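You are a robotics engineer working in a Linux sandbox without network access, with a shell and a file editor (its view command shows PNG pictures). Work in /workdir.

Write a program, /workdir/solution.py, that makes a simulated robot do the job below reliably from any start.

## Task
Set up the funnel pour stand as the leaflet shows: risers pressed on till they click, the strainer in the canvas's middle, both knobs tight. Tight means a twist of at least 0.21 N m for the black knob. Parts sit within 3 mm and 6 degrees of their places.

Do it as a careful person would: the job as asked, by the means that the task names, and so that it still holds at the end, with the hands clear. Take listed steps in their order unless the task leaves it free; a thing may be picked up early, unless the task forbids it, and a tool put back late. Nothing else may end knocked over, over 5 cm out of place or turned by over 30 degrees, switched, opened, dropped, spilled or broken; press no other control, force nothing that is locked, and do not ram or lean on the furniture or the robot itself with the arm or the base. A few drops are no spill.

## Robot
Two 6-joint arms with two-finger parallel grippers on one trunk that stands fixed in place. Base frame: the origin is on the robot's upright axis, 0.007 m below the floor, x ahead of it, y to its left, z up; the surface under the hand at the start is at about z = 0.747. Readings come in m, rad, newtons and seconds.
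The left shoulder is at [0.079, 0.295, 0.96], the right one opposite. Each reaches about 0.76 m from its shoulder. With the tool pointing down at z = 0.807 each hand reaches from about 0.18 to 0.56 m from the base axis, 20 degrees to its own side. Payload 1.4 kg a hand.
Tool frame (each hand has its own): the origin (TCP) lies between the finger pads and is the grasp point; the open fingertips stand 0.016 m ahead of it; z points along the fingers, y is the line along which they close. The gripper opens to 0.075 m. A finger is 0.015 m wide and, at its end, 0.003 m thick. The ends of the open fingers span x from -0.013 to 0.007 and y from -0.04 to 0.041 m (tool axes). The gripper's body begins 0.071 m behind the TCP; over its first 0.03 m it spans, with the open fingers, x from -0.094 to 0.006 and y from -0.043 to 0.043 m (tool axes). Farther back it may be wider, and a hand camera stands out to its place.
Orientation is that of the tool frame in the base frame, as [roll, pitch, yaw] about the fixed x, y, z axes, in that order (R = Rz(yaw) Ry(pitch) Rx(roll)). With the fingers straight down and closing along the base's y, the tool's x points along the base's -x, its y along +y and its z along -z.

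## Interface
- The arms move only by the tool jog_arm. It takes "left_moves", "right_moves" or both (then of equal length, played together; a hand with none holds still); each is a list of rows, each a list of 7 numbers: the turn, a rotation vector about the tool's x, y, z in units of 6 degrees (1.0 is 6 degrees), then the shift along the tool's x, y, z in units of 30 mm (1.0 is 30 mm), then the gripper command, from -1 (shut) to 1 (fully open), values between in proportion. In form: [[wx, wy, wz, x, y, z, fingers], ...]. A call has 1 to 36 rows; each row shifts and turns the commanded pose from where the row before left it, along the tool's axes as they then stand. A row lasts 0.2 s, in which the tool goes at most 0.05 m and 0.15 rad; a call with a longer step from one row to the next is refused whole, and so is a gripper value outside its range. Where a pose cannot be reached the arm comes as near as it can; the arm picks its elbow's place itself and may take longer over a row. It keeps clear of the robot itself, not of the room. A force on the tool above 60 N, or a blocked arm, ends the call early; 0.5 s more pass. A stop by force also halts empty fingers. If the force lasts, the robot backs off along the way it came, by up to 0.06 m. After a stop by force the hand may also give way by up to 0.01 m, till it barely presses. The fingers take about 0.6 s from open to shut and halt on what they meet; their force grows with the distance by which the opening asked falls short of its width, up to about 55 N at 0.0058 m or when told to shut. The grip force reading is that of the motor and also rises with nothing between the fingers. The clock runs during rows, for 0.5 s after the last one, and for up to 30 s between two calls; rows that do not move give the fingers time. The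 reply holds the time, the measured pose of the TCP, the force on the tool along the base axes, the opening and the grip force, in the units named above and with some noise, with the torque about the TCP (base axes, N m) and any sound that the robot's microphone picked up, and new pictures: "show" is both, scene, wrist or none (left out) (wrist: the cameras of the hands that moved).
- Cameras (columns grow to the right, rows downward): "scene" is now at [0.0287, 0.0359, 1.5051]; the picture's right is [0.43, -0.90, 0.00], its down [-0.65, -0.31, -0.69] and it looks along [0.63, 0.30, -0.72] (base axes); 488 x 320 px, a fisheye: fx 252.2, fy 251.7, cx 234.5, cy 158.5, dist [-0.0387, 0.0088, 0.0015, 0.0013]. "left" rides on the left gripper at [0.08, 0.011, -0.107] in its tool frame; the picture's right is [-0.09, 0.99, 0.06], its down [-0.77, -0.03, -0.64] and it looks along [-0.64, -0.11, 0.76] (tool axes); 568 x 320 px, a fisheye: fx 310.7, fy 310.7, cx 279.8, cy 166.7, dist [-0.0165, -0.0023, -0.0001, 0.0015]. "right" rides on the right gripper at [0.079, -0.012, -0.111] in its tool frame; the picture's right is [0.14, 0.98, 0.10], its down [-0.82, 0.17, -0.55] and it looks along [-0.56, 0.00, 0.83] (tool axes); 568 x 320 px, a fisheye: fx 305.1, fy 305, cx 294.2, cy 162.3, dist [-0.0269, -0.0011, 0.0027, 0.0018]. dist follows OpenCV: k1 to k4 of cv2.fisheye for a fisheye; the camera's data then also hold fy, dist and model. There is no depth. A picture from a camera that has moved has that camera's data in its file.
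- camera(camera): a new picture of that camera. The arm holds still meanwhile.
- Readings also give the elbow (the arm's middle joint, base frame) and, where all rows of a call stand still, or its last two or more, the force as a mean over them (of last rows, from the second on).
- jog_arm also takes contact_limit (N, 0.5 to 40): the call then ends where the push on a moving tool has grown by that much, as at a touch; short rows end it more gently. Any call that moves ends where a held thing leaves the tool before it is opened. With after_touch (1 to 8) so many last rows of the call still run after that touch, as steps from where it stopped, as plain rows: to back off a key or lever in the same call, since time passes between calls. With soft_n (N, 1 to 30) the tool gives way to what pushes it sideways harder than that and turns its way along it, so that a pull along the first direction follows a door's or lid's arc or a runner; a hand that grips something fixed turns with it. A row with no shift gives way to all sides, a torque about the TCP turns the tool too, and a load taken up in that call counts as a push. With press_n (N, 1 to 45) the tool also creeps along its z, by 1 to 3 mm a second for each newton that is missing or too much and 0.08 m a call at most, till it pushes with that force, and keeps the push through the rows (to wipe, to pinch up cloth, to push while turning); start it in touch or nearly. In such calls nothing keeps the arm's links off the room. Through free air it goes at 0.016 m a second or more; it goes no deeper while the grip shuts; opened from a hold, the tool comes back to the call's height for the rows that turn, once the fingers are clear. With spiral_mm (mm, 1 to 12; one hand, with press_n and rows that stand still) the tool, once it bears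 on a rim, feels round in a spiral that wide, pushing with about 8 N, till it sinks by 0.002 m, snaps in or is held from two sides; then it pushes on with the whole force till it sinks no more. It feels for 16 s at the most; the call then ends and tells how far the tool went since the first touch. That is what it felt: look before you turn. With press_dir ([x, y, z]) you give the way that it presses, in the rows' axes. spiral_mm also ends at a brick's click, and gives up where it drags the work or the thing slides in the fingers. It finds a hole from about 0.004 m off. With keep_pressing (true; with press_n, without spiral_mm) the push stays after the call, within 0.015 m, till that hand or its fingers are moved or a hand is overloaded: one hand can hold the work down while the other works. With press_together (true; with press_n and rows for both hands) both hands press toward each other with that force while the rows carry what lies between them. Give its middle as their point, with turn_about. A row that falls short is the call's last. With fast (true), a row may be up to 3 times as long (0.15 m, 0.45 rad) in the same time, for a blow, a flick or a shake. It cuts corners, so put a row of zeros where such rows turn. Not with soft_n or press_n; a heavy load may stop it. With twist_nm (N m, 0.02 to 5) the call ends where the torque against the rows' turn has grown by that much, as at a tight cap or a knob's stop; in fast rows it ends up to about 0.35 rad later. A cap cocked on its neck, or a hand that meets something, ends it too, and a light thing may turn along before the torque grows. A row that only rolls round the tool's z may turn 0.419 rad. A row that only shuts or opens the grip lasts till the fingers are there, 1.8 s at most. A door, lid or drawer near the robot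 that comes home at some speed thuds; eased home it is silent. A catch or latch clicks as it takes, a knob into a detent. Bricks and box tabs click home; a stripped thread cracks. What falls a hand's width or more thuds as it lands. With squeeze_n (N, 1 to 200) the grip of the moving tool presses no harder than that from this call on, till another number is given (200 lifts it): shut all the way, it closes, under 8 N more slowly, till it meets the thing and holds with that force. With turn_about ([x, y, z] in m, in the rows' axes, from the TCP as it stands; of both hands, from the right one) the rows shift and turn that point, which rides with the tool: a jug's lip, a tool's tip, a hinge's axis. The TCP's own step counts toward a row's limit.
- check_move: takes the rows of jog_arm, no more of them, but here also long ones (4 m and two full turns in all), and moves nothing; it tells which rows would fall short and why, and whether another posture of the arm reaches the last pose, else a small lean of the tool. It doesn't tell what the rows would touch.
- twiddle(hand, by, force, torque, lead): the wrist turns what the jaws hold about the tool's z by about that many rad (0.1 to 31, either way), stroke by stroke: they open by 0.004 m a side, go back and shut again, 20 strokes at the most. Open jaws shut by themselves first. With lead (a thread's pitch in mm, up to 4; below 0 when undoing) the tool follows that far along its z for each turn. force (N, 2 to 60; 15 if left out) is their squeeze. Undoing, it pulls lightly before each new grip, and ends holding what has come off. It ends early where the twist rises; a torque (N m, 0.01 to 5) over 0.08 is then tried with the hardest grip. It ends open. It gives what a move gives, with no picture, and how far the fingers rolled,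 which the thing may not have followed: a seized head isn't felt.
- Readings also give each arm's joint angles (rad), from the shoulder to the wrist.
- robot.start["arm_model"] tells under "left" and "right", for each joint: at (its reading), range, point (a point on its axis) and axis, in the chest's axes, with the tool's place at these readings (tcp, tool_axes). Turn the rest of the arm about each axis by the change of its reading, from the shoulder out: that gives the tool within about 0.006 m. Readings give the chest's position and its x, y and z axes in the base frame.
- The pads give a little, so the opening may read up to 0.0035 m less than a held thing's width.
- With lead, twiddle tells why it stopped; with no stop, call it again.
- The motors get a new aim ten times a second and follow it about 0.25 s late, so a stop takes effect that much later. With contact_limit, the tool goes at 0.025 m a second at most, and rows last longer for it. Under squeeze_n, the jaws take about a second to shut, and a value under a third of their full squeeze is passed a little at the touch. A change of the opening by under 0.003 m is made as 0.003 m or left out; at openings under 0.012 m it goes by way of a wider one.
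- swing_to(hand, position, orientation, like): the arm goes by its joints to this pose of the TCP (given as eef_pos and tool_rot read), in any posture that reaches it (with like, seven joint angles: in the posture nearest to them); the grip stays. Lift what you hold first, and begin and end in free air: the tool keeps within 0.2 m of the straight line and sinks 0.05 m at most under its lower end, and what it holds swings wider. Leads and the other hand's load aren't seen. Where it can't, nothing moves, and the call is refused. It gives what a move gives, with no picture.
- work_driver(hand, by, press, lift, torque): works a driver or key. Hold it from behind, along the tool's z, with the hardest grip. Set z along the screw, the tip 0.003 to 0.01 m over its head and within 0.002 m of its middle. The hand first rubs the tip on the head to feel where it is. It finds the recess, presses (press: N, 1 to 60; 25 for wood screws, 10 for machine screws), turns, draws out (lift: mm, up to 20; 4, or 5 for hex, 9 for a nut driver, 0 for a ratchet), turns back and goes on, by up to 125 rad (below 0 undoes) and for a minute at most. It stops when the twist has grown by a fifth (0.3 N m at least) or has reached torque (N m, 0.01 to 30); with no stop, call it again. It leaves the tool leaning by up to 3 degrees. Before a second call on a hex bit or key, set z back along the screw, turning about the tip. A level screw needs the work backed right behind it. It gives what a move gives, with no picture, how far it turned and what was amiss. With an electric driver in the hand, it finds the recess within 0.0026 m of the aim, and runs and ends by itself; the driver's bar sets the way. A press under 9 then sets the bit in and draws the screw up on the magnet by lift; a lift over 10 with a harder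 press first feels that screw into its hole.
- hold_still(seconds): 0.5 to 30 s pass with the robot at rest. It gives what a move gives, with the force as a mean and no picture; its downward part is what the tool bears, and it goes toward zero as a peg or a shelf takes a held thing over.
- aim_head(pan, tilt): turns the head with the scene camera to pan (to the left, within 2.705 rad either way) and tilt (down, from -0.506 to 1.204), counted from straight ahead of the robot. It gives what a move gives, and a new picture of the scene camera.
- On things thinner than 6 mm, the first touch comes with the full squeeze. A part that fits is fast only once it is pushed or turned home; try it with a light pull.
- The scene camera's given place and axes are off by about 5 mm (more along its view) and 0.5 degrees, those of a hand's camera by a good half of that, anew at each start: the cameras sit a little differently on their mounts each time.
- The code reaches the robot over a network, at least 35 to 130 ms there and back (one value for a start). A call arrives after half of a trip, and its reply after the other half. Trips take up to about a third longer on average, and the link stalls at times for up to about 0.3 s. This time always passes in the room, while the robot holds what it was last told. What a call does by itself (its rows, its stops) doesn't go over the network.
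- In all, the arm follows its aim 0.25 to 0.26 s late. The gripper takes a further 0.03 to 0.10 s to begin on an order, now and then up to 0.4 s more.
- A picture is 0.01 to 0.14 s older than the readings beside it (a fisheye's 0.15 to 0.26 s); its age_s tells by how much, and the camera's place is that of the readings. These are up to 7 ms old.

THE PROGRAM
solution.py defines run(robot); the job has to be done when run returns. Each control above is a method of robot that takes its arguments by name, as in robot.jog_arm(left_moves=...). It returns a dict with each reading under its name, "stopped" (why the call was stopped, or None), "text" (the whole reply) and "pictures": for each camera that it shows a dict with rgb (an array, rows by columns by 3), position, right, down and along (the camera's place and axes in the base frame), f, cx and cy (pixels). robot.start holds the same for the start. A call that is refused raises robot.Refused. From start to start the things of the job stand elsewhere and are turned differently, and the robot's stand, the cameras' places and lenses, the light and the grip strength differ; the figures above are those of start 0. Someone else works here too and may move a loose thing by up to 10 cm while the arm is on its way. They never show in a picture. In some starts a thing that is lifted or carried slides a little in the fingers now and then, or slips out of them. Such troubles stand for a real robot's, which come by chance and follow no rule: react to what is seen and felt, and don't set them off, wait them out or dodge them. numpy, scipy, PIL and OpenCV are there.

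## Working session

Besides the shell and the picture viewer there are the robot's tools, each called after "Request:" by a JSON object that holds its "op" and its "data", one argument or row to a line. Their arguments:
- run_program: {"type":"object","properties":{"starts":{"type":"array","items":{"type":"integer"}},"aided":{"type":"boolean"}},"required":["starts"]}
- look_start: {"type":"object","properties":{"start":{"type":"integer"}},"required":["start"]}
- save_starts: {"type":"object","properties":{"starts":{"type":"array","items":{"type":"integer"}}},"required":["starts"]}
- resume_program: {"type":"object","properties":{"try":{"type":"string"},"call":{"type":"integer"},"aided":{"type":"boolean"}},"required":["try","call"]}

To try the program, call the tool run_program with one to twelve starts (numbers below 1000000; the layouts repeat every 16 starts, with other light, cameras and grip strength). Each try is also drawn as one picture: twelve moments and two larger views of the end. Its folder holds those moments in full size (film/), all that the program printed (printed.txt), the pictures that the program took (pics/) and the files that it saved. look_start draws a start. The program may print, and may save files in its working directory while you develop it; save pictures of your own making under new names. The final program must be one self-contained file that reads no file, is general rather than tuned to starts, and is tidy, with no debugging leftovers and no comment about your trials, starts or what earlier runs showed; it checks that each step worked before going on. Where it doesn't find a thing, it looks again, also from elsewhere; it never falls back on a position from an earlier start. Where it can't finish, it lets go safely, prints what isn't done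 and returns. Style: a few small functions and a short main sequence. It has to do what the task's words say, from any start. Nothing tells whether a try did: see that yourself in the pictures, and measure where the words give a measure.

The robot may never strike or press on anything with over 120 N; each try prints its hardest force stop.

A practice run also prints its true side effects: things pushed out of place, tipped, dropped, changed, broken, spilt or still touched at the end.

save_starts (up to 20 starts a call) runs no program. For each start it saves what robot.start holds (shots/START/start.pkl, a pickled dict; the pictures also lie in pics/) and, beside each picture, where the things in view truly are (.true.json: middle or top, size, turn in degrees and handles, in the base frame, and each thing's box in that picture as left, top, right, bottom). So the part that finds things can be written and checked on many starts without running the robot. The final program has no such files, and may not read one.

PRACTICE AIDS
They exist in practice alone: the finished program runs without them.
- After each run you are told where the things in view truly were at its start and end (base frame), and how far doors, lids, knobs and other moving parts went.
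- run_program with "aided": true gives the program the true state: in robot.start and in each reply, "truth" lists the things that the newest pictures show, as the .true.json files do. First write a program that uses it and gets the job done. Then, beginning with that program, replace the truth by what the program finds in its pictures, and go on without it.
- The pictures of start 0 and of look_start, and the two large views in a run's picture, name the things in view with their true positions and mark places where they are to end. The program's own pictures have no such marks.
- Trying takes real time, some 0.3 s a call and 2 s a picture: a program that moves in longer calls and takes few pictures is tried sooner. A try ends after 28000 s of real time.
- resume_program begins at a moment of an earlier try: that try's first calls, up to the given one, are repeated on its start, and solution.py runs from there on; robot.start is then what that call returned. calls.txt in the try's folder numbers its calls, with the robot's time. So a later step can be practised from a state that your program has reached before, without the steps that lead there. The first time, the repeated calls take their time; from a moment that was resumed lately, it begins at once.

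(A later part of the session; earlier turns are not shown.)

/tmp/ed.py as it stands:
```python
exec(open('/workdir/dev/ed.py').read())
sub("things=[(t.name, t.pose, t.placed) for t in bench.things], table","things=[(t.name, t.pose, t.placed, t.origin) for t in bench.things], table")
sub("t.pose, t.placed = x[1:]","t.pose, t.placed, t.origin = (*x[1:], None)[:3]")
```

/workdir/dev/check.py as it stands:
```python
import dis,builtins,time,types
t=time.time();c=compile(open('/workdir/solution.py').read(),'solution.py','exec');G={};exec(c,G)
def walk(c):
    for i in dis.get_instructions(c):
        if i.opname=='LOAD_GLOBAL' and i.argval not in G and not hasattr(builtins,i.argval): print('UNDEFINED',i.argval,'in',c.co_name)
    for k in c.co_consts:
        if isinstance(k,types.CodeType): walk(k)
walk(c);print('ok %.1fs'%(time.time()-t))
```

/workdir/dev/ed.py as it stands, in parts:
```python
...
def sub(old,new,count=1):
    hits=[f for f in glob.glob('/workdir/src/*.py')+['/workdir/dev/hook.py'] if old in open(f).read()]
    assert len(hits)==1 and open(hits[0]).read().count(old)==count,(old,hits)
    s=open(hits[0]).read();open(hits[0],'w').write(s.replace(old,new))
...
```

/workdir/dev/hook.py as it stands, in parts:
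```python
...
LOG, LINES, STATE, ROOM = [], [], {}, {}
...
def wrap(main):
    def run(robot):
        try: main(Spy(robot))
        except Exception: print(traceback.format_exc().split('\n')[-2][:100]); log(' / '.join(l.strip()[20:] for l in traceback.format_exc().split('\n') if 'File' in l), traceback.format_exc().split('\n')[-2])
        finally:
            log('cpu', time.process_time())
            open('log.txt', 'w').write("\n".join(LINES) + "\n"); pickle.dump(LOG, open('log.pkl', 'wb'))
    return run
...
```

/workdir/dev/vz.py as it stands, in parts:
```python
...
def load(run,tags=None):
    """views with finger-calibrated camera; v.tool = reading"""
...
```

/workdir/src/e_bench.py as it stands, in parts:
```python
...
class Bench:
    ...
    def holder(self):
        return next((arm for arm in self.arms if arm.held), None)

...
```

```bash
cd /workdir && cat src/g_hands.py src/h_steps.py src/i_main.py
```

```text
# ---------------------------------------------------------------- taking, carrying and letting go

STANDING = [0.01, 0.01, 0.004, 0.008, 0.008, 0.03]  # how far the stand may differ from where it was last seen


def refit(arm, thing, reach):
    view = arm.look()
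    view.others = arm.bench.cover(thing)
    pose, score = track(view, thing.kind.shape, thing.pose, RESTING, reach)
    log("refit", thing.name, score, gap(thing.pose, pose) * 1000)
    if score < FOUND:
        raise Trouble("the %s isn't where it was seen" % thing.name)
    thing.pose = stud_first(view, thing, pose)
    if thing.pose is not pose:
        raise Trouble("the post lies the other way round")
    return view


def feel_table(arm, thing, approach, view):
    """Touches the table beside a thing, and moves the thing's pose along the line of sight onto that level."""
    shape = thing.kind.shape
    arm.touch(thing.pose @ approach, 0.02)
    rise = finger_outline(arm.opening).bottom(arm.tool) - shape.bottom(thing.pose)
    log("table", rise * 1000, (finger_outline(arm.opening).bottom(arm.tool) - arm.bench.table) * 1000)
    sight = view.pose[:3, 3] - thing.centre
    thing.pose = fit([view], shape, shift(rise * sight / sight[2]) @ thing.pose, np.multiply(RESTING, [1, 1, 0.1, 0.5, 0.5, 1]))[0]


def pick(arm, thing, grip, grasp):
    """Closes in on a thing by sight, grips it and lifts it."""
    kind, bottom = thing.kind, thing.kind.shape.bottom(thing.pose)
    thing.pose, thing.perched = nearest(thing.pose @ kind.turns, grasp @ inv(grip)), False
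    approach, arm.opening = inv(thing.pose) @ grasp, min(kind.width(grip) + kind.spare, OPEN)
    arm.bench.use(arm).travel(arm.joints(grasp @ shift(-BACK * Z)))
    for reach, steps in (40, (0.034, 0.028)), (12, (0.018, 0.01)):
        view = refit(arm, thing, reach)
        for back in steps:
            arm.move(thing.pose @ approach @ shift(-back * Z))
    if finger_outline(arm.opening).bottom(grasp) - 7 * MM < bottom < arm.bench.table + 0.01 and grasp[2, 0] > -0.65:
        feel_table(arm, thing, approach, view)
    arm.settle(thing.pose @ approach)
    miss = gap(UPRIGHT, inv(arm.tool) @ thing.pose @ approach)
    log("at grasp", miss * 1000)
    arm.grip(0, kind.squeeze)
    log("gripped", kind.width(grip), arm.width)
    if not -0.007 < arm.width - kind.width(grip) < kind.spare - 0.009:
        raise Trouble("the fingers missed the %s" % thing.name)
    arm.held, arm.hold = thing, nudged(UPRIGHT, miss * [1, 0, 1, 0, 1, 0]) @ inv(grip)
    thing.origin = arm.tool @ arm.hold
    arm.move(shift(LIFT * Z) @ thing.pose @ approach)


def rake(bench, thing):
    """Draws a thing that no grip reaches nearer, with the shut fingertips laid over its far edge."""
    def drawn(tools):
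        tips = tools @ shift(0.016 * Z)
        tips[..., :3, :3] = turn(0.15 * np.cross(Z, out))[:3, :3] @ tips[..., :3, :3]
        return shift(-0.045 * out) @ tips @ shift(-0.016 * Z)

    arm, half = bench.arms[int(thing.centre[1] > 0)], thing.kind.shape.half
    out = unit((thing.centre - [0.06, -0.3 * arm.side, 0]) * [1, 1, 0])
    reaches = np.concatenate([frame(out, np.cross(Z, out), Z, k * half[0] * out + 0.8 * half[2] * Z) @ RAKES for k in (1.5, 1.1, 0.5)])
    tools = shift(thing.centre) @ reaches
    cost = np.repeat([0, 5, 15], len(RAKES)) + 5 * tools[:, 2, 2] + sum(arm.effort(T, 0, thing) for T in (tools, shift(0.03 * Z) @ tools, drawn(tools)))
    best = reaches[cost.argmin()]
    log("rake", cost.min(), cost.argmin() // len(RAKES), best[:3, 2], best[:3, 0], arm.joints(shift(thing.centre) @ best))
    if not np.isfinite(cost.min()):
        raise Trouble("no hand reaches the %s" % thing.name)
    arm.opening = 0.03
    bench.use(arm).travel(arm.joints(shift(thing.centre + 0.03 * Z) @ best))
    refit(arm, thing, 40)
    arm.grip(0, 10)
    arm.settle(shift(thing.centre + 0.012 * Z) @ best, 2 * NEAR)
    arm.touch(shift(thing.centre) @ best, half[2])
    arm.move(drawn(arm.tool), 0.006)
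    arm.move(shift(LIFT * Z) @ arm.tool)
    thing.pose = shift(-0.035 * out) @ thing.pose
    log("raked", rel(thing))


def let_go(arm):
    """Takes the load off the arm, opens a little and draws back."""
    arm.push(arm.q, 0 * Z)
    thing, arm.held = arm.held, None
    thing.pose = arm.tool @ arm.hold
    arm.grip(arm.width + 0.014)
    arm.move(arm.tool @ shift(-BACK * Z))


def set_down(arm, pose):
    arm.travel(arm.joints(shift(LIFT * Z) @ pose @ inv(arm.hold)))
    arm.look()
    arm.move(shift(0.012 * Z) @ pose @ inv(arm.hold))
    arm.touch(pose @ inv(arm.hold), 0.02)
    let_go(arm)


def find_stand(bench, view, wide):
    """The pan's pose in a picture, going by all that is placed on it, and a score."""
    parts, last = [t for t in bench.things if t.placed], bench.pan.pose
    view.others = bench.cover(*parts)
    shape = joined([(t.kind.detail, inv(last) @ t.pose) for t in parts])
    level = shift(*last[:2, 3], bench.table if wide else last[2, 3]) @ heading(last)
    pose, score = track(view, shape, level, STANDING, 12, (0.014 * wide, 0.014 * wide, 0, 0, 0, 0))
    log("anchor", score, gap(level, pose) * 1000)
    return pose, score


def watch(arm):
    """Brings the other hand's camera to where it sees the held part across the holding hand's line of sight."""
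    thing, helper, view = arm.held, arm.other, arm.other.view
    shape, foot = thing.kind.shape, apply(thing.pose, thing.kind.foot)
    own = unit(foot - apply(arm.tool, arm.mount[:3, 3]))
    q, cost = helper.outlooks(thing.centre - 0.02 * Z, 0.24 + 0.5 * shape.radius, 0.7, own * (thing.kind is not CANVAS))
    apart = helper.room(q, OPEN, 0.07, arm.body)[0].min(axis=1) > 0.06
    q, cost, points = q[apart][:80], cost[apart][:80], apply(thing.pose, shape.points[::1 + len(shape.points) // 40])
    if not len(q):
        raise Trouble("the other hand can't see the %s" % thing.name)
    for i, tool in enumerate(helper.frames(q)[2]):
        view.pose, view.blockers, view.others = tool @ helper.mount, hand_blockers(tool, OPEN) + arm.body, arm.bench.cover(thing)
        cost[i] += 8 * np.average(~view.shows(points), weights=1 / (0.03 + norm(points - foot, axis=1)))
    log("watch", len(q), cost.argmin(), cost.min(), cost[0])
    helper.opening = OPEN
    helper.travel(q[cost.argmin()])


def swivelled(hold, angle):
    return shift(0.01 * Z) @ spin(Y, angle) @ shift(-0.01 * Z) @ hold


def sight(arm, wide=False):
    """Finds how the held part stands to the stand. One camera leaves the depth open, so both hands' lines of sight are crossed."""
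    def cross_in(view, pan, part, doubt):
        place, eye = apply(inv(pan), np.array([apply(part, kind.foot), view.pose[:3, 3]]))
        places.append(place)
        weights.append(inv(np.eye(3) + 50 * np.outer(unit(place - eye), unit(place - eye)) + pan[:3, :3].T @ doubt @ pan[:3, :3]))
        foot = np.linalg.solve(sum(weights), sum(w @ p for w, p in zip(weights, places)))
        bench.move(bench.pan, shift(apply(arm.tool @ arm.hold, kind.foot)) @ bearing @ shift(-foot))
        log("   cross", place * 1000, unit(place - eye), (foot - place) @ weights[-1] @ (foot - place) * 1e6, rel(arm.held))

    bench, kind, axes, places, weights = arm.bench, arm.held.kind, arm.tool[:3, :3], [], []
    view = arm.other.look()
    pan, found = find_stand(bench, view, wide)
    view.others = bench.cover(arm.held)
    slack = (np.kron(np.eye(2), axes) * [0.005, 0.005, 0.005, 0.012, 0.03, 0.012]).T
    part, score = max((track(view, kind.shape, arm.tool @ swivelled(arm.hold, a), slack, 14) for a in kind.swivels), key=lambda f: f[1])
    log("side", score, gap(arm.hold, inv(arm.tool) @ part) * 1000)
    if min(found, score) > FOUND:
        arm.hold = swivelled(arm.hold, rotvec(heading(pan) @ inv(pan) @ part @ inv(arm.held.pose)) @ axes[:, 1])
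        bearing = heading(arm.tool @ arm.hold @ inv(part) @ pan)
        cross_in(view, pan, part, 0 * axes)
    view = arm.look()
    pan, found = find_stand(bench, view, wide and not places)
    if found > FOUND:
        bearing = bearing if places else heading(pan)
        cross_in(view, pan, arm.held.pose, (kind is CANVAS) * axes * [30, 0, 30] @ axes.T)
    if not places:
        raise Trouble("the stand isn't where it was seen")


def over(arm, seat, height=0.0):
    """The tool's pose that has the held part at a height over a seat on the stand."""
    return arm.bench.pan.pose @ shift(height * Z) @ seat @ inv(arm.hold)


def off_seat(arm, seat):
    foot = shift(arm.held.kind.foot)
    return gap(seat @ foot, inv(arm.bench.pan.pose) @ arm.tool @ arm.hold @ foot)


def line_up(arm, seat, height):
    """Brings the held part to a height over its seat, steering by sight."""
    arm.travel(arm.joints(over(arm, seat, height + 0.015)))
    watch(arm)
    for attempt in range(5):
        sight(arm, attempt == 0)
        miss = off_seat(arm, seat)
        log("line", miss * 1000)
        if attempt and norm(miss[:2]) < 0.002 + attempt * MM and miss[2] < height + 0.008:
            return
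        arm.settle(over(arm, seat, height), NEAR * [1.5, 1.5, 2, 0.7, 0.7, 1])
    raise Trouble("the %s doesn't get over its place" % arm.held.name)


def tap(arm, seat, offset=(0, 0, 0)):
    """Lowers the held part toward its seat. Returns the height at which it bears."""
    arm.touch(shift(offset) @ over(arm, seat), 5 * MM)
    log("felt", np.multiply(offset, 1000), off_seat(arm, seat) * 1000, rel(arm.held))
    return off_seat(arm, seat)[2]


def is_seated(bench, thing, seat):
    """Looks whether a part that was let go sits in its place; if it sits close by, notes where."""
    seat = nearest(seat @ thing.kind.turns, inv(bench.pan.pose) @ thing.pose)
    shape, thing.pose, thing.placed = thing.kind.shape, bench.pan.pose @ seat, False
    for choice in range(3):
        view = bench.look_at(thing.centre, 0.18 + 0.7 * shape.radius, choice)
        pan, found = find_stand(bench, view, True)
        if found < FOUND:
            continue
        bench.move(bench.pan, pan)
        view.others, place = bench.cover(thing), pan @ seat
        exact = fit([view], shape, place, [0.4 * MM] * 3 + [0.003] * 3, widths=(2, 1.3))[1]
        pose, score = track(view, shape, place, [0.01, 0.01, 0.002, 0.02, 0.02, 0.1], 20)
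        worst = norm(apply(pose, shape.corners) - apply(place, shape.corners), axis=1).max()
        log("check", thing.name, exact, score, worst * 1000, gap(place, pose) * 1000, rel(thing))
        if score > FOUND and (norm(gap(place, pose)[:2]) > 1.8 * MM if thing.kind is STRAINER else worst > 6 * MM and score > exact + 0.1):
            thing.pose, thing.perched = pose, True
            return False
        if score > FOUND:
            return True
    return False


# ---------------------------------------------------------------- the leaflet's steps

TAPS = MM * np.vstack([np.zeros((2, 3)), ring(1.7, 0, sides=6)[[0, 3, 5, 2, 4, 1]], ring(3.2, 0, sides=8)[np.arange(8) * 3 % 8]])
CANVAS_SEAT, STUD_TIP, PITCH = 38.5 * MM, 6 * MM, 1.25 * MM
NOTCH, TIGHT = np.pi / 16, 0.33  # a knob is turned notch by notch (rad) till its twist has grown by so much (N m)


def feel_in(arm, seat, rim):
    """Lowers the held part onto its seat; as long as it stays up on the rim, lifts it and tries again close by."""
    for offset in TAPS:
        arm.settle(shift(offset) @ over(arm, seat, rim + 6 * MM), NEAR * [1, 1, 1.3, 1.5, 1.5, 1])
        if 0.25 * rim < tap(arm, seat, offset) < 0.8 * rim:
            sight(arm)
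        if off_seat(arm, seat)[2] < 0.6 * rim:
            return
        arm.move(shift(0.008 * Z) @ arm.tool)
        sight(arm)
    raise Trouble("the %s doesn't go in" % arm.held.name)


def press_riser(arm, seat):
    arm.clicked = False
    line_up(arm, seat, 0.018)
    feel_in(arm, seat, 0.0097)
    base = arm.q
    for force in (6, 12, 20, 28, 36, 44):
        if not arm.clicked:
            arm.push(base, -force * Z)
            log("push", force, off_seat(arm, seat) * 1000)
    arm.push(base, 0 * Z)
    if not arm.clicked:
        raise Trouble("the riser doesn't click")


def lay_canvas(arm, seat):
    """The hand can't lie flat so low. The far side is hooked behind the risers' nubs; then, as the hand sinks, the canvas prises the fingers apart."""
    flat, dip = nearest(shift(CANVAS_SEAT * Z) @ CANVAS.turns, seat), angle(seat[:3, 2], Z)
    tilted = flat @ shift(0.055 * X) @ spin(Y, dip) @ shift(-0.052 * X)
    line_up(arm, tilted, 0.016)
    arm.settle(over(arm, tilted), 1.5 * NEAR)
    log("down", rel(arm.held))
    arm.grip(0, 5)
    depth = 0.075 + apply(inv(arm.hold), 0.016 * Z)[0]
    start, end = arm.tool, over(arm, flat @ shift(-0.004 * X) @ prised(depth, dip), -0.003)
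    for part in (0.25, 0.5, 0.75, 1, 1):
        with suppress(Trouble):  # the swivel may be reported as a loss
            arm.move(nudged(start, part * gap(start, end)), 0.005)
    log("hooked", depth, rel(arm.held), arm.width, gap(arm.tool, end)[:3] * 1000)


def stand_strainer(arm, seat):
    line_up(arm, seat, 0.009)
    for attempt in range(6):
        arm.settle(over(arm, seat, 4 * MM))
        arm.settle(over(arm, seat, 0.5 * MM), NEAR * [1, 1, 0.5, 1, 1, 2])
        sight(arm)
        log("set", off_seat(arm, seat) * 1000, rel(arm.held))
        if norm(off_seat(arm, seat)[:3] * [1, 1, 0.5]) < (1.1 + 0.2 * attempt) * MM:
            return


def stand_post(arm, seat):
    """The post goes in leaning, one corner first; drawn into the socket's corner, it is set upright."""
    def foot(lean, slide, height):
        tipped = shift((0.01 + slide) * corner) @ turn(lean * DEG * unit(np.cross(Z, corner))) @ shift(-0.01 * corner)
        return over(arm, seat @ tipped, height)

    for corner in sorted(box(1, 1, 0)[::2], key=lambda corner: -arm.hold[2, :3] @ corner):
        line_up(arm, seat, 0.036)
        arm.settle(foot(8, -3 * MM, 0.034), NEAR * 1.6)
        height = arm.touch(foot(8, -3 * MM, 0), -0.015)
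        log("corner", corner, height * 1000, rel(arm.held))
        for lean, slide, sink in (8, 0, 2), (8, 3, 3), (4, 3, 4), (0, 2, 6), (0, 0, 9):
            arm.move(foot(lean, slide * MM, height - sink * MM), 0.004)
        if tap(arm, seat) < 0.012:
            return
        arm.move(over(arm, seat, 0.045))
    raise Trouble("the post doesn't go in")


def lay_bridge(arm, seat):
    """The end by the hand goes on first. Held loosely, the other end is swung to and fro till it drops on its stud."""
    def swung(rise, swing=0, along=0):
        ends = spin(Z, swing / (2 * SPAN)) @ spin(Y, -rise / (2 * SPAN))
        return seat @ shift(BRIDGE.foot + along * MM * X) @ ends @ shift(-BRIDGE.foot)

    for _ in range(4):
        line_up(arm, swung(20), 0.024)
        feel_in(arm, swung(20), 0.016)
        for alongs in (0,), (2, -2):
            arm.settle(over(arm, swung(12), 3 * MM), NEAR * [1, 1, 1, 0.6, 0.6, 0.4])
            arm.grip(0, 2)
            for along, swing in [*itertools.product(alongs, (0, 6, -6)), (0, 0)]:
                arm.move(over(arm, swung(0, swing, along), 3 * MM), 0.003)
            arm.grip(0)
            sight(arm)
            ends = apply(inv(arm.bench.pan.pose @ seat) @ arm.held.pose, np.outer([1, -1], BRIDGE.foot))
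            log("swung", ends.ravel() * 1000, rel(arm.held))
            if ends[:, 2].max() < 0.009:
                return
        arm.move(shift(0.03 * Z) @ arm.tool, 0.005)
    raise Trouble("the bridge doesn't go on")


def takes_bridge_along(arm, seat):
    """Tries the held knob with a light pull: on its thread it lifts the bridge's end."""
    bench, low, (bridge,) = arm.bench, arm.tool, arm.bench.named("bridge")
    view = arm.look()
    view.others = bench.cover(bridge)
    before = track(view, BRIDGE.shape, bridge.pose, [0.005, 0.005, 0.001, 0.008, 0.008, 0.03], 10)[0]
    arm.settle(shift(0.012 * Z) @ low, NEAR * [3, 3, 1.3, 2, 2, 3])
    view = arm.look()
    view.others, rise = bench.cover(bridge), arm.tool[2, 3] - low[2, 3]
    way = bench.pan.pose[:3, 0] * np.sign(seat[0, 3])
    lifted = nudged(before, rise * np.r_[Z / 2, np.cross(way, Z) / (2 * SPAN * MM)])
    stayed, came = (fit([view], BRIDGE.shape, pose, [0.5 * MM] * 3 + [0.003] * 3, widths=(2.5, 1.3))[1] for pose in (before, lifted))
    log("pull", rise * 1000, stayed, came, rel(arm.held), rel(bridge))
    return came > stayed or rise < 5 * MM


def tighten(arm, arc):
    """Turns a threaded knob down stroke by stroke; toward the thread's end it goes notch by notch and feels the twist."""
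    turns, higher, twists = 0.0, 1.5 * MM, []
    for _ in range(280 // (len(arc) - 1)):
        level = higher + max(STUD_TIP - MM - PITCH * turns, 0)
        with suppress(Trouble):
            arm.grip(0.055)
            arm.follow(arm.joints(over(arm, arc[::-1], level + MM)))
            arm.relax()
            arm.settle(over(arm, arc[0], level), NEAR * [2, 2, 1.2, 2, 2, 3])
            arm.grip(0, KNOB.squeeze)
            if not 0.025 < arm.width < 0.0335:  # the fingers have slid off its top, or have the bridge
                higher = np.clip(higher + 2 * MM * np.sign(arm.width - 0.03), -4 * MM, 8 * MM)
                log("  regrip", arm.width, rel(arm.held))
                continue
            notches = 4 if turns < 3.5 else 1
            for path in arm.joints(over(arm, arc[1:], level)).reshape(-1, notches, 6):
                twists.append(arm.follow(path, 0.012)[arm.name + "_moment"][2])
                turns += notches * NOTCH / (2 * np.pi)
                if twists[-1] > np.clip(min(twists[-3:]), np.median(twists), np.median(twists) + 0.2) + TIGHT:
                    log("tight", turns, np.median(twists), twists[-6:], rel(arm.held))
                    return
            log("  stroke", twists[-4:], arm.width, rel(arm.held))
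    let_go(arm)
    raise Failure("a knob doesn't get tight")


def screw_knob(arm, seat):
    """Starts the knob on its thread with the longest stroke that the arm has room for, then tightens it."""
    circle = seat @ spin(Z, -NOTCH * np.arange(48))
    cost = arm.effort(over(arm, circle), 0.055, arm.held) + strain(arm.joints(over(arm, circle, 0.03)))
    arc = circle[min((slice(first, first + count + 1) for first in range(0, 32, 2) for count in (4, 8, 12)),
                     key=lambda part: cost[part].max() - 4 * np.log(part.stop - part.start))]
    log("arc", len(arc), cost[:32:2])
    for count, offset in enumerate(TAPS[1:]):
        if count % 3 == 0:
            line_up(arm, arc[0], STUD_TIP + 0.008)
        arm.bench.use(arm).settle(shift(offset) @ over(arm, arc[0], STUD_TIP + 5 * MM))
        height = tap(arm, arc[0], offset)
        arm.follow(arm.joints(shift(offset) @ over(arm, arc[1:], height - MM)))
        if takes_bridge_along(arm, seat):
            arm.settle(over(arm, arc[-1], STUD_TIP - MM), 2 * NEAR)
            return tighten(arm, arc)
    raise Trouble("the knob doesn't catch its thread")


def hang_funnel(arm, seat):
    line_up(arm, seat, 0.034)
    feel_in(arm, seat, 0.0255)


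# Each step: the part, its seats in the pan's frame (mm; the orange stripe is at -y) and how it goes on.
STEPS = [("riser", box(PEG, PEG, (PAN_FLOOR, PAN_FLOOR))[::2], press_riser),
         ("canvas", [(0, 0, 38.5)], lay_canvas),
         ("strainer", [(0, 0, 55.5)], stand_strainer),
         ("post", [(SPAN, 0, PAN_FLOOR), (-SPAN, 0, PAN_FLOOR)], stand_post),
         ("bridge", [(0, 0, 134.5)], lay_bridge),
         ("knob", [(SPAN, 0, 144.5), (-SPAN, 0, 144.5)], screw_knob),
         ("purple funnel", [(-56, 0, 119)], hang_funnel),
         ("white funnel", [(0, 0, 119)], hang_funnel),
         ("teal funnel", [(56, 0, 119)], hang_funnel)]


# ---------------------------------------------------------------- the job

def bring(bench, thing, seat):
    """Gets a thing into a hand that can take it to its seat. Returns that arm and the seat, turned to suit it."""
    for _ in range(7):
        if not bench.holder:
            if not (thing.perched or locate(bench, thing)):
                raise Trouble("the %s isn't to be found" % thing.name)
            thing.badly_held = awkwardness(bench, thing) > 20
            if thing.badly_held and awkwardness(bench, thing) > 45 and not len(pinches(bench, thing)):
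                rake(bench, thing)
                continue
            arm, grip, grasp, _, _ = plan(bench, thing, bench.pan.pose @ seat)
            pick(arm, thing, grip, grasp)
        bench.holder.look()
        arm, _, _, pose, last = plan(bench, thing, bench.pan.pose @ seat)
        if last:
            snap(bench, "holding " + thing.name)
            return arm, inv(bench.pan.pose) @ pose
        set_down(arm, pose)
    raise Trouble("no good hold on the %s" % thing.name)


def recover(bench, put_back):
    """After a setback: gets the hands clear and finds the stand anew."""
    for arm in bench.arms:
        if not arm.away:
            arm.relax()
            if arm.held and (arm.opening or arm.width < 0.008):
                arm.held.pose, arm.held = arm.tool @ arm.hold, None
            if not (arm.held or arm.opening):
                arm.grip(arm.width + 0.014)
            arm.move(shift(0.03 * Z) @ arm.tool if arm.held else arm.tool @ shift(-BACK * Z))
    if bench.holder and put_back:
        set_down(bench.holder, bench.holder.held.origin)
    known = bench.pan.pose
    survey(bench, [bench.pan])
    if norm(gap(known, bench.pan.pose)[:2]) < 0.012:
        bench.move(bench.pan, known)


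def install(bench, name, seat, fasten):
    """Puts a part of that name on a seat, and starts over after each setback."""
    thing = None
    for bench.setbacks in range(8):
        try:
            if bench.setbacks and not thing.perched:
                recover(bench, bench.setbacks % 2 == 0 and thing.kind is not CANVAS)
            if not (bench.holder or thing and thing.perched):
                thing = min((t for t in bench.named(name) if not t.placed), key=lambda t: awkwardness(bench, t))
            arm, turned = bring(bench, thing, seat)
            fasten(arm, turned)
            let_go(arm)
            if thing.kind in (RISER, KNOB) or is_seated(bench, thing, seat):
                thing.pose, thing.placed = nearest(bench.pan.pose @ seat @ thing.kind.turns, thing.pose), True
                log("DONE", name, rel(thing))
                snap(bench, name)
                return
        except (Trouble, bench.robot.Refused) as trouble:
            log("SETBACK", name, trouble)
    raise Trouble("the %s isn't in its place" % name)


def run(robot):
    bench = unsnap(robot) if robot.start["clock"] > 5 else Bench(robot)
    STATE["bench"] = bench
    try:
        if not bench.pan.placed:
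            take_stock(bench)
            snap(bench, "calibrated")
        for name, places, fasten in STEPS:
            for place in sorted(np.multiply(places, MM), key=lambda place: -apply(bench.pan.pose, place)[0]):
                if not any(t.placed and norm(apply(bench.pan.pose, place) - t.pose[:3, 3]) < 0.01 for t in bench.named(name)):
                    install(bench, name, shift(place), fasten)
        print("The stand is set up.")
    except (Failure, robot.Refused) as failure:
        print("Not finished: %s. Not in place: %s." % (failure, ", ".join(t.name for t in bench.things if t.kind.grips is not None and not t.placed)))
        with suppress(Failure, robot.Refused):
            recover(bench, True)
    with suppress(Failure, robot.Refused):
        bench.use(None)
```

```bash
cd /workdir && cat dev/hook.py dev/build.sh dev/full.py dev/late.py dev/simbase.py dev/ed.py dev/S.py; cat /tmp/t.py; cat dev/sim.py dev/par.sh; cat dev/tail.py
```

```text
# ---- development hooks
import pickle, time, traceback
np.set_printoptions(precision=2, suppress=True, linewidth=220)
np.set_printoptions(precision=1)
LOG, LINES, STATE, ROOM = [], [], {}, {}
def log(*a):
    LINES.append("%6.1f #%d " % (STATE.get('clock', 0), STATE.get('calls', 0)) + " ".join("%.3f" % x if isinstance(x, float) else str(x) for x in a))
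class Spy:
    def __init__(s, robot): s.r = robot; s.start = robot.start; s.Refused = robot.Refused; s.see(robot.start)
    def see(s, r):
        STATE['clock'] = r.get('clock', STATE.get('clock', 0))
        if r.get('truth'):
            STATE['truth'] = r['truth']
            for t in r['truth']:
                if t['name'] == 'drip pan': STATE['P'] = true_pose(t, PAN)
    def __getattr__(s, n):
        def call(**k):
            STATE['calls'] = STATE.get('calls', 0) + 1
            if LOG and 'things' in LOG[-1]: LOG[-1]['after'] = [(t.name, t.pose) for t in STATE['bench'].things]
            r = getattr(s.r, n)(**k); s.see(r)
            LOG.append(dict(n=n, k=k, r=r, i=STATE['calls']))
            if 'clock' in r:
                extra = [l for l in r['text'].split('\n') if not l.startswith(('clock', 'left_', 'right_', 'chest', 'head', 'left joints', 'right joints'))]
                if extra: log('   >', n, ' | '.join(extra))
            return r
        return call
_look = Arm.look
def look(self):
    v = _look(self); b = STATE['bench'] = self.bench
    LOG[-1].update(pose=v.pose, tool=self.tool, width=self.width, q=self.q, aim=self.aim, mount=self.mount, table=b.table, things=[(t.name, t.pose) for t in b.things], tag=STATE.get('tag'), held=self.held and self.held.name, hold=self.hold)
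    return v
Arm.look = look
def true_pose(t, kind):
    return shift(t['centre']) @ spin(Z, (t['yaw'] + (180 if kind is POST else 0)) * DEG) @ spin(Y, t['tilt'] * DEG) @ shift(-kind.shape.centre[2] * Z)
KINDS = {'drip pan': PAN, 'primed canvas': CANVAS, 'pink strainer': STRAINER, 'square post': POST, 'oak bridge': BRIDGE, 'purple funnel': FUNNEL, 'white funnel': FUNNEL, 'teal funnel': FUNNEL, 'yellow riser': RISER, 'black knob': KNOB, 'funnel stand': STAND}
def wrap(main):
    def run(robot):
        try: main(Spy(robot))
        except Exception: print(traceback.format_exc().split('\n')[-2][:100]); log(' / '.join(l.strip()[20:] for l in traceback.format_exc().split('\n') if 'File' in l), traceback.format_exc().split('\n')[-2])
        finally:
            log('cpu', time.process_time())
            open('log.txt', 'w').write("\n".join(LINES) + "\n"); pickle.dump(LOG, open('log.pkl', 'wb'))
    return run
PANS = [(.50,.19),(.45,-.01),(.59,.04),(.42,.065),(.54,-.02),(.45,.05),(.50,.25),(.56,-.06),(.54,-.10),(.56,.03),(.56,.045),(.40,.11),(.555,-.07),(.45,.03),(.46,.03),(.47,.08)]
YAWS = [-89,-84,88,-91,83,-83,-73,-79,-88,-74,-77,-87,-90,90,76,-97]
def layout(P):
    return int(np.argmin(norm(np.array(PANS) - P[:2, 3], axis=1) * 300 + abs(np.array(YAWS) - np.arctan2(P[1, 0], P[0, 0]) / DEG)))
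def truly(thing):
    c = [true_pose(t, thing.kind) for t in STATE.get('truth', []) if thing.name in t['name']]
    return min(c, key=lambda T: norm(T[:3, 3] - thing.pose[:3, 3])) if c else None
def rel(thing):
    T = truly(thing)
    if T is None or 'P' not in STATE: return ''
    T = inv(STATE['P']) @ T
    b = STATE['bench']; c = thing.kind.shape.centre; B = inv(b.pan.pose) @ (b.holder.tool @ b.holder.hold if b.holder and b.holder.held is thing else thing.pose)
    return 'TRUE %s tilt %.0f yaw %.0f ERR %s' % ((apply(T, c) - c).round(4) * 1000, angle(T[:3, 2], Z) / DEG, np.arctan2(T[1, 0], T[0, 0]) / DEG, (apply(B, c) - apply(T, c)).round(4) * 1000)
def snap(bench, tag):
    S = dict(things=[(t.name, t.pose, t.placed, t.origin) for t in bench.things], table=bench.table, top=bench.top, P=STATE.get('P'), off=bench.head_error,
             arms=[dict({k: getattr(a, k) for k in ('error', 'aim', 'opening', 'hold', 'mount')}, held=a.held and bench.things.index(a.held)) for a in bench.arms])
    pickle.dump(S, open('snap%d.pkl' % (STATE['calls']), 'wb')); log('SNAP', tag)
def unsnap(robot):
    _, STATE['calls'], S = min(SNAPS, key=lambda s: abs(s[0] - robot.start['clock'])); S = pickle.loads(S)
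    robot.start['pictures'] = {h: robot.camera(camera=h)['pictures'][h] for h in ('left', 'right')}
    STATE['bench'] = bench = Bench(robot); bench.things += [Thing('support', k, WOOD) for k in (REST, TRESTLE)]
    for t, x in zip(bench.things, S['things']): t.pose, t.placed, t.origin = (*x[1:], None)[:3]
    bench.table, bench.top, STATE['P'], bench.head_error = S['table'], S['top'], S['P'], S['off']
    for a, d in zip(bench.arms, S['arms']):
        a.__dict__.update(d); a.held = a.held and bench.things[a.held]; a.note(robot.start)
    return bench
#!/bin/bash
# build.sh eN [023/14:368 ...]
cd /workdir; cat src/[a-y]_*.py dev/hook.py dev/$1.py > solution.py; shift
python3 - "$@" >> solution.py <<'PY'
import sys,re
S=[]
for a in sys.argv[1:]:
    run,call=a.split(':');run='runs/'+run.replace('/','_start')
    clock=float(re.search(r'([\d.]+) #%s SNAP'%call,open(run+'/log.txt').read()).group(1))
    S.append((clock,int(call),open(f'{run}/snap{call}.pkl','rb').read()))
print('SNAPS =',S)
PY
python3 dev/check.py
run = wrap(run)
STEPS = STEPS[3:]
run = wrap(run)
exec(open('/workdir/dev/data.py').read())
class Fake:
    def __init__(s,k): s.start=pickle.load(open(f'/workdir/shots/{k}/start.pkl','rb'))
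SC=scenes()
def mkbench(s):
    b=Bench(Fake(s));T={(t['name'],tuple(t['centre'])):t for p,tt in SC[s] for t in tt}
    for t in T.values():
        c=[th for th in b.things if th.name in t['name'] and th.pose is None]
        if c:c[0].pose=true_pose(t,c[0].kind)
    b.table=b.pan.pose[2,3];b.pan.placed=True;D=dict(pickle.load(open(f'/workdir/dev/det{s}.pkl','rb')))
    for th in b.things:
        if th.pose is None: th.pose=shift(gap(D['drip pan'],b.pan.pose)[:3])@D[th.name];th.pose[2,3]=b.table
    for name, kind in ("canvas", REST), ("bridge", TRESTLE):
        part, = b.named(name);b.things.append(Thing("support", kind, None));b.things[-1].pose = part.pose @ inv(part.kind.rests[0])
    H=ConvexHull([t.centre[:2] for t in b.things]).equations;g=np.mgrid[.2:.7:.02,-.6:.6:.02,1:2].reshape(3,-1).T
    g=g[(g@H.T).max(1)<0]*[1,1,b.table];b.top=g[BRIDGE.shape.distance(apply(inv(part.pose),g))>.045,:2]
    return b
def seats(b):
    far = lambda seats: sorted(seats, key=lambda s: -(b.pan.pose @ s)[0, 3])
    return [('riser', s) for s in far([shift(x * .042, y * .042, .0085) for x in (1, -1) for y in (1, -1)])]+[(n,shift(x*MM,0,z*MM)) for n,x,z in [('canvas',0,38.5),('strainer',0,55.5),('post',125,8.5),('post',-125,8.5),('bridge',0,134.5),('knob',125,144.5),('knob',-125,144.5),('purple funnel',-56,119),('white funnel',0,119),('teal funnel',56,119)]]
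def log(*a):
    global LAST;LAST=a
import glob
def sub(old,new,count=1):
    hits=[f for f in glob.glob('/workdir/src/*.py')+['/workdir/dev/hook.py'] if old in open(f).read()]
    assert len(hits)==1 and open(hits[0]).read().count(old)==count,(old,hits)
    s=open(hits[0]).read();open(hits[0],'w').write(s.replace(old,new))
def redef(head,new):
    """replaces the def/class starting with `head`"""
    hits=[f for f in glob.glob('/workdir/src/*.py')+['/workdir/dev/hook.py'] if '\n'+head in open(f).read()];assert len(hits)==1,(head,hits)
    L=open(hits[0]).read().split('\n');i=[k for k,l in enumerate(L) if l.startswith(head)];assert len(i)==1,(head,i);i=i[0]
    ind=len(head)-len(head.lstrip());j=i+1
    while j<len(L) and (not L[j].strip() or len(L[j])-len(L[j].lstrip())>ind): j+=1
    while not L[j-1].strip(): j-=1
    L[i:j]=new.strip('\n').split('\n') if new else [];open(hits[0],'w').write('\n'.join(L))
"""S.py run : one-line history per start"""
import sys,glob,re
for d in sorted(glob.glob('/workdir/runs/%s_start*'%sys.argv[1]),key=lambda d:int(d.split('start')[1])):
    o=[]
    for l in open(d+'/log.txt'):
        m=re.search(r'#(\d+) (DONE|SETBACK|TIGHT|cpu|.*Error)(.*)',l)
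        if not m: continue
        n,k,t=m.groups()
        if k=='DONE': o.append('%s:%s'%(n,t.split()[0][:3].upper()))
        elif k=='SETBACK': o.append('%s!%s'%(n,re.sub(r'stopped in row \d+ \(\w+ hand\): |; the commanded.*|\bthe ','',t.strip().split(' ',1)[1])[:40]))
        elif k=='TIGHT':
            r=float(re.search(r'float64\((.*?)\)',t).group(1))
            if r<0.003:o.append('%s:tight%.0f'%(n,r*1000))
        else:o.append(l[8:].strip()[-200:])
    print(d.split('start')[1]+')',' '.join(o))
exec(open('/workdir/dev/simbase.py').read())
def log(*a): print(*a)
for s in (7,10):
    b=mkbench(s);th=max(b.named('knob'),key=lambda t:t.centre[0])
    for t in b.named('riser'):t.pose=None
    for k in range(3):
        try: rake(b,th)
        except (AttributeError,Trouble): pass
        th.pose=shift(-.03*X)@th.pose;print(awkwardness(b,th),len(pinches(b,th)))
exec(open('/workdir/dev/simbase.py').read())
for s in map(int,sys.argv[1:]):
    b=mkbench(s);o=f'{s}:';t0=time.time()
    for name,seat in seats(b):
        c=[t for t in b.named(name) if not t.placed]
        th=min(c, key=lambda t: awkwardness(b,t));kind=th.kind
        goal=b.pan.pose@seat;o+=' '+name[:2]+':'
        for k in range(6):
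            th.badly_held=awkwardness(b,th)>20;o+='P'*int(th.badly_held)
            try: arm,grip,grasp,nxt,last=plan(b,th,goal)
            except Trouble:
                o+=f'FAIL{th.centre[:2]}';break
            o+=arm.name[0].upper()+('%.0f'%LAST[7]);th.pose=nxt
            if not last and kind is RISER and nxt[2,2]>.8: th.pose=shift(*nxt[:2,3],b.table)
            if last:o+='/%d'%(np.arccos(-LAST[16][2])/DEG+.5);break
        th.pose=goal;th.placed=True
    print(o,'%.0fs'%(time.time()-t0),flush=True)
#!/bin/bash
cd /workdir; export OMP_NUM_THREADS=1; f=$1; shift; echo $@ | xargs -n $(( ($# + 1) / 2 )) -P 2 python3 dev/$f.py 2>&1
_run=run
def run(robot):
    try: _run(robot)
    except Exception:
        import traceback; print(traceback.format_exc()[-500:])
    finally: save()
```

```bash
cd /workdir && echo 'ROOM={}' >> dev/simbase.py && cat dev/data.py && dev/build.sh full && time python3 /tmp/t.py
```

```text
__name__='x'
exec(open('/workdir/dev/reach.py').read())
import time,sys
np.set_printoptions(precision=2,suppress=True,linewidth=220)
KINDS = {'drip pan': PAN, 'primed canvas': CANVAS, 'pink strainer': STRAINER, 'square post': POST, 'oak bridge': BRIDGE, 'purple funnel': FUNNEL, 'white funnel': FUNNEL, 'teal funnel': FUNNEL, 'yellow riser': RISER, 'black knob': KNOB, 'funnel stand': STAND}
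def scenes():
    C=pickle.load(open('/workdir/dev/scenes.pkl','rb')) if os.path.exists('/workdir/dev/scenes.pkl') else {}
    n=len(C)
    for f in sorted(glob.glob('/workdir/runs/*/log.pkl')):
        run=f.split('/')[-2]
        if int(run[:3])>=13 and run not in C:
            C[run]=[(e['r']['pictures']['scene'],e['r'].get('truth')) for e in pickle.load(open(f,'rb'))[:8] if e['n']=='aim_head' and e['i']<9]
    if len(C)>n: pickle.dump(C,open('/workdir/dev/scenes.pkl','wb'))
    return {int(k.split('start')[1]):v for k,v in C.items() if v}
ok 1.0s
rake 7.605426609204915 0 [ 0.84 -0.22 -0.5 ] [-0.33 -0.93 -0.15] [-0.09  1.55  0.57 -0.02  1.71 -1.31]
inf 2
rake 1.1613508153841097 0 [ 0.77  0.01 -0.64] [-0.31 -0.87 -0.38] [-0.17  1.38  0.74  0.17  1.43 -1.17]
inf 5
rake 0.3977027079306463 0 [ 0.57 -0.3  -0.77] [ 0.2   0.95 -0.22] [-0.22  1.31  0.78  0.38  1.74  1.42]
inf 0
rake 4.6804274948756195 0 [ 0.81 -0.17 -0.56] [ 0.11  0.98 -0.14] [0.07 1.49 0.61 0.09 1.8  1.55]
inf 0
rake -0.8404057872153117 0 [ 0.67  0.25 -0.69] [ 0.35 -0.94 -0.  ] [ 0.09  1.36  0.76  0.24  1.38 -1.76]
inf 5
rake -3.4786840662105947 0 [ 0.66  0.1  -0.74] [ 0.15 -0.99 -0.  ] [ 0.14  1.25  0.93  0.23  1.57 -1.58]
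1.8767210307879227 5
real	0m2.456s
user	0m3.823s
sys	0m0.200s
```

```bash
cd /workdir && python3 - <<'E'
exec(open('dev/ed.py').read())
sub("""            STATE['calls'] = STATE.get('calls', 0) + 1
""","""            STATE['calls'] = STATE.get('calls', 0) + 1
            if STATE['calls'] > STATE.get('cap', 1e9) or STATE['clock'] > STATE.get('until', 1e9): raise TimeoutError('cap')
""")
E
cat > dev/short.py <<'E'
STEPS = STEPS[3:4]
STATE['cap'] = 200
run = wrap(run)
E
dev/build.sh short 047/4:102; ls runs | tail -5
```

```text
ok 0.9s
047_start5
047_start6
047_start8
047_start9
049_start2
```

Request:
{"op": "resume_program", "data": {
  "try": "047_start4",
  "call": 102,
  "aided": true
}}

```text
start 4: the program ran to its end; ended at 233 s after 3 calls; force stops 0; side effects: rig post0 is still touched; picture: runs/050_start4/film.png
truly, at the start (base frame, m): drip pan middle [0.543, -0.017, 0.75], turned 83.0 degrees; primed canvas middle [0.704, 0.252, 0.778], turned -161.0 degrees; pink strainer middle [0.307, -0.466, 0.746], turned -124.0 degrees; square post middle [0.363, 0.271, 0.743], turned 63.0 degrees; square post middle [0.486, 0.334, 0.743], turned 70.0 degrees; oak bridge middle [0.376, -0.089, 0.752], turned -78.0 degrees; purple funnel middle [0.624, -0.238, 0.766], turned -16.0 degrees; white funnel middle [0.467, -0.29, 0.766], turned 77.0 degrees; teal funnel middle [0.694, -0.446, 0.766], turned -32.0 degrees; yellow riser middle [0.34, -0.362, 0.748], turned -14.0 degrees; yellow riser middle [0.375, -0.471, 0.748], turned 127.0 degrees; yellow riser middle [0.649, -0.344, 0.748], turned -115.0 degrees; yellow riser middle [0.363, -0.271, 0.748], turned -116.0 degrees; black knob middle [0.457, -0.21, 0.741], turned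 65.0 degrees; black knob middle [0.42, -0.352, 0.741], turned 145.0 degrees; wooden trestle middle [0.373, -0.072, 0.74], turned -85.0 degrees
truly, at the end (base frame, m): drip pan middle [0.543, -0.017, 0.75], turned 83.0 degrees; primed canvas middle [0.704, 0.252, 0.778], turned -161.0 degrees; pink strainer middle [0.307, -0.466, 0.746], turned -124.0 degrees; square post middle [0.363, 0.27, 0.784], turned -143.0 degrees; square post middle [0.486, 0.334, 0.743], turned 70.0 degrees; oak bridge middle [0.376, -0.089, 0.752], turned -78.0 degrees; purple funnel middle [0.624, -0.238, 0.766], turned -16.0 degrees; white funnel middle [0.467, -0.29, 0.766], turned 77.0 degrees; teal funnel middle [0.694, -0.446, 0.766], turned -32.0 degrees; yellow riser middle [0.34, -0.362, 0.748], turned -14.0 degrees; yellow riser middle [0.375, -0.471, 0.748], turned 127.0 degrees; yellow riser middle [0.649, -0.344, 0.748], turned -115.0 degrees; yellow riser middle [0.363, -0.271, 0.748], turned -116.0 degrees; black knob middle [0.457, -0.21, 0.741], turned 65.0 degrees; black knob middle [0.42, -0.352, 0.741], turned 145.0 degrees; wooden rest middle [0.708, 0.245, 0.758], turned -58.0 degrees
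AttributeError: 'NoneType' object has no attribute 'kind'
```

```bash
cd /workdir && cat runs/050_start4/log.txt | cut -c1-600; ls -la --time-style=full-iso runs/050_start4 | head; python3 - <<'E'
import pickle
S=pickle.load(open('/workdir/runs/047_start4/snap102.pkl','rb'));print([a['held'] for a in S['arms']])
E
```

```text
 232.2 #105 hold 0.566 [ 0.2 -0.   0.5 -0.4  0.1  0.2]
 232.2 #105 line 1662, in run / line 1615, in run / line 1592, in install / line 1557, in bring / line 1118, in plan AttributeError: 'NoneType' object has no attribute 'kind'
 232.2 #105 cpu 0.932
total 3240
drwxr-xr-x   4 agent agent    4096 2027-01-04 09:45:47.494675686 +0000 .
drwxr-xr-x 107 agent agent    4096 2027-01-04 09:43:21.302668698 +0000 ..
-rw-r--r--   1 agent agent    1960 1970-01-01 00:00:00.000000000 +0000 calls.txt
drwxr-xr-x   2 agent agent    4096 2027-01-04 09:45:47.490675686 +0000 film
-rw-r--r--   1 agent agent 1502626 1970-01-01 00:00:00.000000000 +0000 film.png
-rw-r--r--   1 agent agent 1648362 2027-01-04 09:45:26.443544173 +0000 log.pkl
-rw-r--r--   1 agent agent     252 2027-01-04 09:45:26.443389673 +0000 log.txt
drwxr-xr-x   2 agent agent    4096 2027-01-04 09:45:26.410491334 +0000 pics
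-rw-r--r--   1 agent agent      58 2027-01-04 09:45:26.438674680 +0000 printed.txt
[None, 12]
```

```bash
cd /workdir && python3 - <<'E'
exec(open('dev/ed.py').read())
sub("""    thing = None
    for bench.setbacks""","""    thing = bench.holder and bench.holder.held
    for bench.setbacks""")
E
dev/build.sh short 047/4:102
```

```text
ok 0.9s
```

Request:
{"op": "resume_program", "data": {
  "try": "047_start4",
  "call": 102,
  "aided": true
}}

```text
start 4: the program ran to its end; ended at 388 s after 98 calls; force stops 0; side effects: none; picture: runs/051_start4/film.png
truly, at the start (base frame, m): drip pan middle [0.543, -0.017, 0.75], turned 83.0 degrees; primed canvas middle [0.704, 0.252, 0.778], turned -161.0 degrees; pink strainer middle [0.307, -0.466, 0.746], turned -124.0 degrees; square post middle [0.363, 0.271, 0.743], turned 63.0 degrees; square post middle [0.486, 0.334, 0.743], turned 70.0 degrees; oak bridge middle [0.376, -0.089, 0.752], turned -78.0 degrees; purple funnel middle [0.624, -0.238, 0.766], turned -16.0 degrees; white funnel middle [0.467, -0.29, 0.766], turned 77.0 degrees; teal funnel middle [0.694, -0.446, 0.766], turned -32.0 degrees; yellow riser middle [0.34, -0.362, 0.748], turned -14.0 degrees; yellow riser middle [0.375, -0.471, 0.748], turned 127.0 degrees; yellow riser middle [0.649, -0.344, 0.748], turned -115.0 degrees; yellow riser middle [0.363, -0.271, 0.748], turned -116.0 degrees; black knob middle [0.457, -0.21, 0.741], turned 65.0 degrees; black knob middle [0.42, -0.352, 0.741], turned 145.0 degrees; wooden trestle middle [0.373, -0.072, 0.74], turned -85.0 degrees
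truly, at the end (base frame, m): drip pan middle [0.545, -0.018, 0.75], turned 82.0 degrees; primed canvas middle [0.704, 0.252, 0.778], turned -161.0 degrees; pink strainer middle [0.307, -0.466, 0.746], turned -124.0 degrees; square post middle [0.562, 0.106, 0.812], turned -8.0 degrees; square post middle [0.4, 0.137, 0.743], turned 61.0 degrees; oak bridge middle [0.376, -0.089, 0.752], turned -78.0 degrees; purple funnel middle [0.624, -0.238, 0.766], turned -16.0 degrees; white funnel middle [0.467, -0.29, 0.766], turned 77.0 degrees; teal funnel middle [0.694, -0.446, 0.766], turned -32.0 degrees; yellow riser middle [0.34, -0.362, 0.748], turned -14.0 degrees; yellow riser middle [0.375, -0.471, 0.748], turned 127.0 degrees; yellow riser middle [0.649, -0.344, 0.748], turned -115.0 degrees; yellow riser middle [0.363, -0.271, 0.748], turned -116.0 degrees; black knob middle [0.457, -0.21, 0.741], turned 65.0 degrees; black knob middle [0.42, -0.352, 0.741], turned 145.0 degrees; wooden trestle middle [0.373, -0.072, 0.74], turned -85.0 degrees
TimeoutError: cap
```

```bash
cd /workdir; grep -v "trim" runs/051_start4/log.txt | cut -c1-200 | head -90
```

```text
 232.2 #105 hold 0.564 [ 0.2 -0.   0.5 -0.4  0.1  0.1]
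 232.2 #105 plan post take [inf  0.] put [14.9  1.1] total 13.250 spot 0 arm 1 grip 171 0.000 [ 0.2  0.4 -0.9] [ 0.8 -0.1 -0.6] [0.6 0.1 0.8]
 232.2 #105 SNAP holding post
 239.4 #107 watch 80 0 3.579 3.579
 247.1 #110 anchor 0.549 [ 0.6  1.4 -0.   0.9 -0.2  0.9]
 247.1 #110 side 0.606 [  5.8   1.5  -3.9  -1.6 204.3   4.7]
 247.1 #110    cross [124.8   6.   58.9] [ 0.8  0.1 -0.6] 0.000 TRUE [122.9  -8.1  59. ] tilt 11 yaw 88 ERR [ 1.8  0.2 -1.5]
 247.1 #111 hold 0.544 [-0.1  0.3  0.2  2.2  0.3 -1.8]
 247.1 #111 anchor 0.559 [ 3.5  1.3 -4.  -0.6  0.6 -2.5]
 247.1 #111    cross [123.2   9.4  63. ] [-0.1 -0.9 -0.3] 0.592 TRUE [122.9  -8.1  59. ] tilt 11 yaw 88 ERR [-0.1 -0.2  1. ]
 247.1 #111 line [ -2.3   5.6  52.8 197.    2.1  -9.1]
 253.8 #116 anchor 0.527 [ 1.8 -1.8 -0.3 -0.3  0.2 -2.8]
 253.8 #116 side 0.552 [ 1.6 -0.3  3.5 -5.8  3.9  4. ]
 253.8 #116    cross [125.2  -1.3  45.5] [ 0.7  0.1 -0.7] 0.000 TRUE [124.2  -1.9  47. ] tilt 1 yaw 88 ERR [ 1.9 -0.2 -1.5]
 253.8 #117 hold 0.589 [ 0.9  0.1  0.4  0.  -0.3  0.8]
 253.8 #117 anchor 0.510 [ 3.7  0.9 -3.4  1.   0.5  5.6]
 253.8 #117    cross [124.    1.6  47.8] [-0.1 -1.  -0.1] 0.267 TRUE [124.2  -1.9  47. ] tilt 1 yaw 88 ERR [ 0.3 -0.4  0.2]
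 253.8 #117 line [-1.4 -1.5 38.7 10.  11.   1.8]
 274.7 #131 corner [ 1. -1.  0.] 14.351 TRUE [118.6  -5.6  25. ] tilt 8 yaw 89 ERR [ 0.1  0.  -0.8]
 291.5 #140 felt [0 0 0] [ -0.4  -2.5   7.5 -15.2   6.9  -0.6] TRUE [126.    1.6  17. ] tilt 1 yaw 90 ERR [-1. -3. -1.]
 310.4 #148 anchor 0.547 [ 5.4 -1.3  1.1 -1.8 -2.2 -4.8]
 310.4 #148 check post 0.456 0.476 1.750 [-0.7  0.6 -0.1 -3.  -4.5 10. ] TRUE [125.2   0.4   8. ] tilt 0 yaw 90 ERR [0.3 5.5 0.6]
 310.4 #148 DONE post TRUE [125.2   0.4   8. ] tilt 0 yaw 90 ERR [-0.2 -0.4  0.5]
 310.4 #148 SNAP post
 314.4 #151   review canvas 0.387 [-4.2 -3.2  0.6]
 314.4 #151 locate post 0.627 (array([-3.1, -2.1, -3.1]), array([-0.3, -0.9,  0. ]))
 314.4 #151 plan post take [inf  0.] put [ 0.1 13.7] total 7.817 spot 52 arm 1 grip 150 0.004 [-0.  0. -1.] [-0.  0. -1.] [0.4 0.1 0.8]
 318.8 #154 refit post 0.602 [-0.1 -0.5 -2.7 -2.8 -0.  -5.1]
 322.0 #157 refit post 0.561 [ 0.1 -0.8  1.2 -6.   1.5 -2.3]
 333.7 #165 table -0.045 -1.576
 336.8 #167 at grasp [ 0.1  0.2  0.1  3.8 -4.4  0. ]
 338.2 #168 gripped 0.019 0.019
 340.0 #170 hold 0.462 [ 0.3  0.1  0.3  0.7 -1.  -1.9]
 340.0 #170 plan post take [inf  0.] put [ 0.1 13.7] total 7.814 spot 52 arm 1 grip 171 0.000 [-0. -0. -1.] [-0. -0. -1.] [0.4 0.1 0.8]
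 344.8 #173 hold 0.436 [-0.1  0.1  0.1  0.7 -0.1 -0.9]
 362.8 #186 locate post 0.564 (array([ 1.5,  1.1, -1.5]), array([-0.5, -0.9,  0. ]))
 362.8 #186 plan post take [0.3 0. ] put [ 0.1 13.7] total 1.996 spot 0 arm 0 grip 144 0.981 [ 0.2  0.4 -0.9] [ 0.1  0.9 -0.5] [ 0.5 -0.1  0.9]
 375.7 #191 refit post 0.522 [ 1.8  0.3  3.   6.1 -0.1 -0.4]
 378.7 #194 refit post 0.508 [-1.9  0.7  0.9 -1.6  2.5  4.5]
 387.6 #201 cpu 4.947
```

```bash
cd /workdir && cat > dev/full.py <<'E'
STATE['until'] = 3900
run = wrap(run)
E
dev/build.sh full; (nohup dev/par.sh sim $(seq 0 15) > /tmp/sim_all.txt 2>&1 &)
```

```text
ok 1.3s
```

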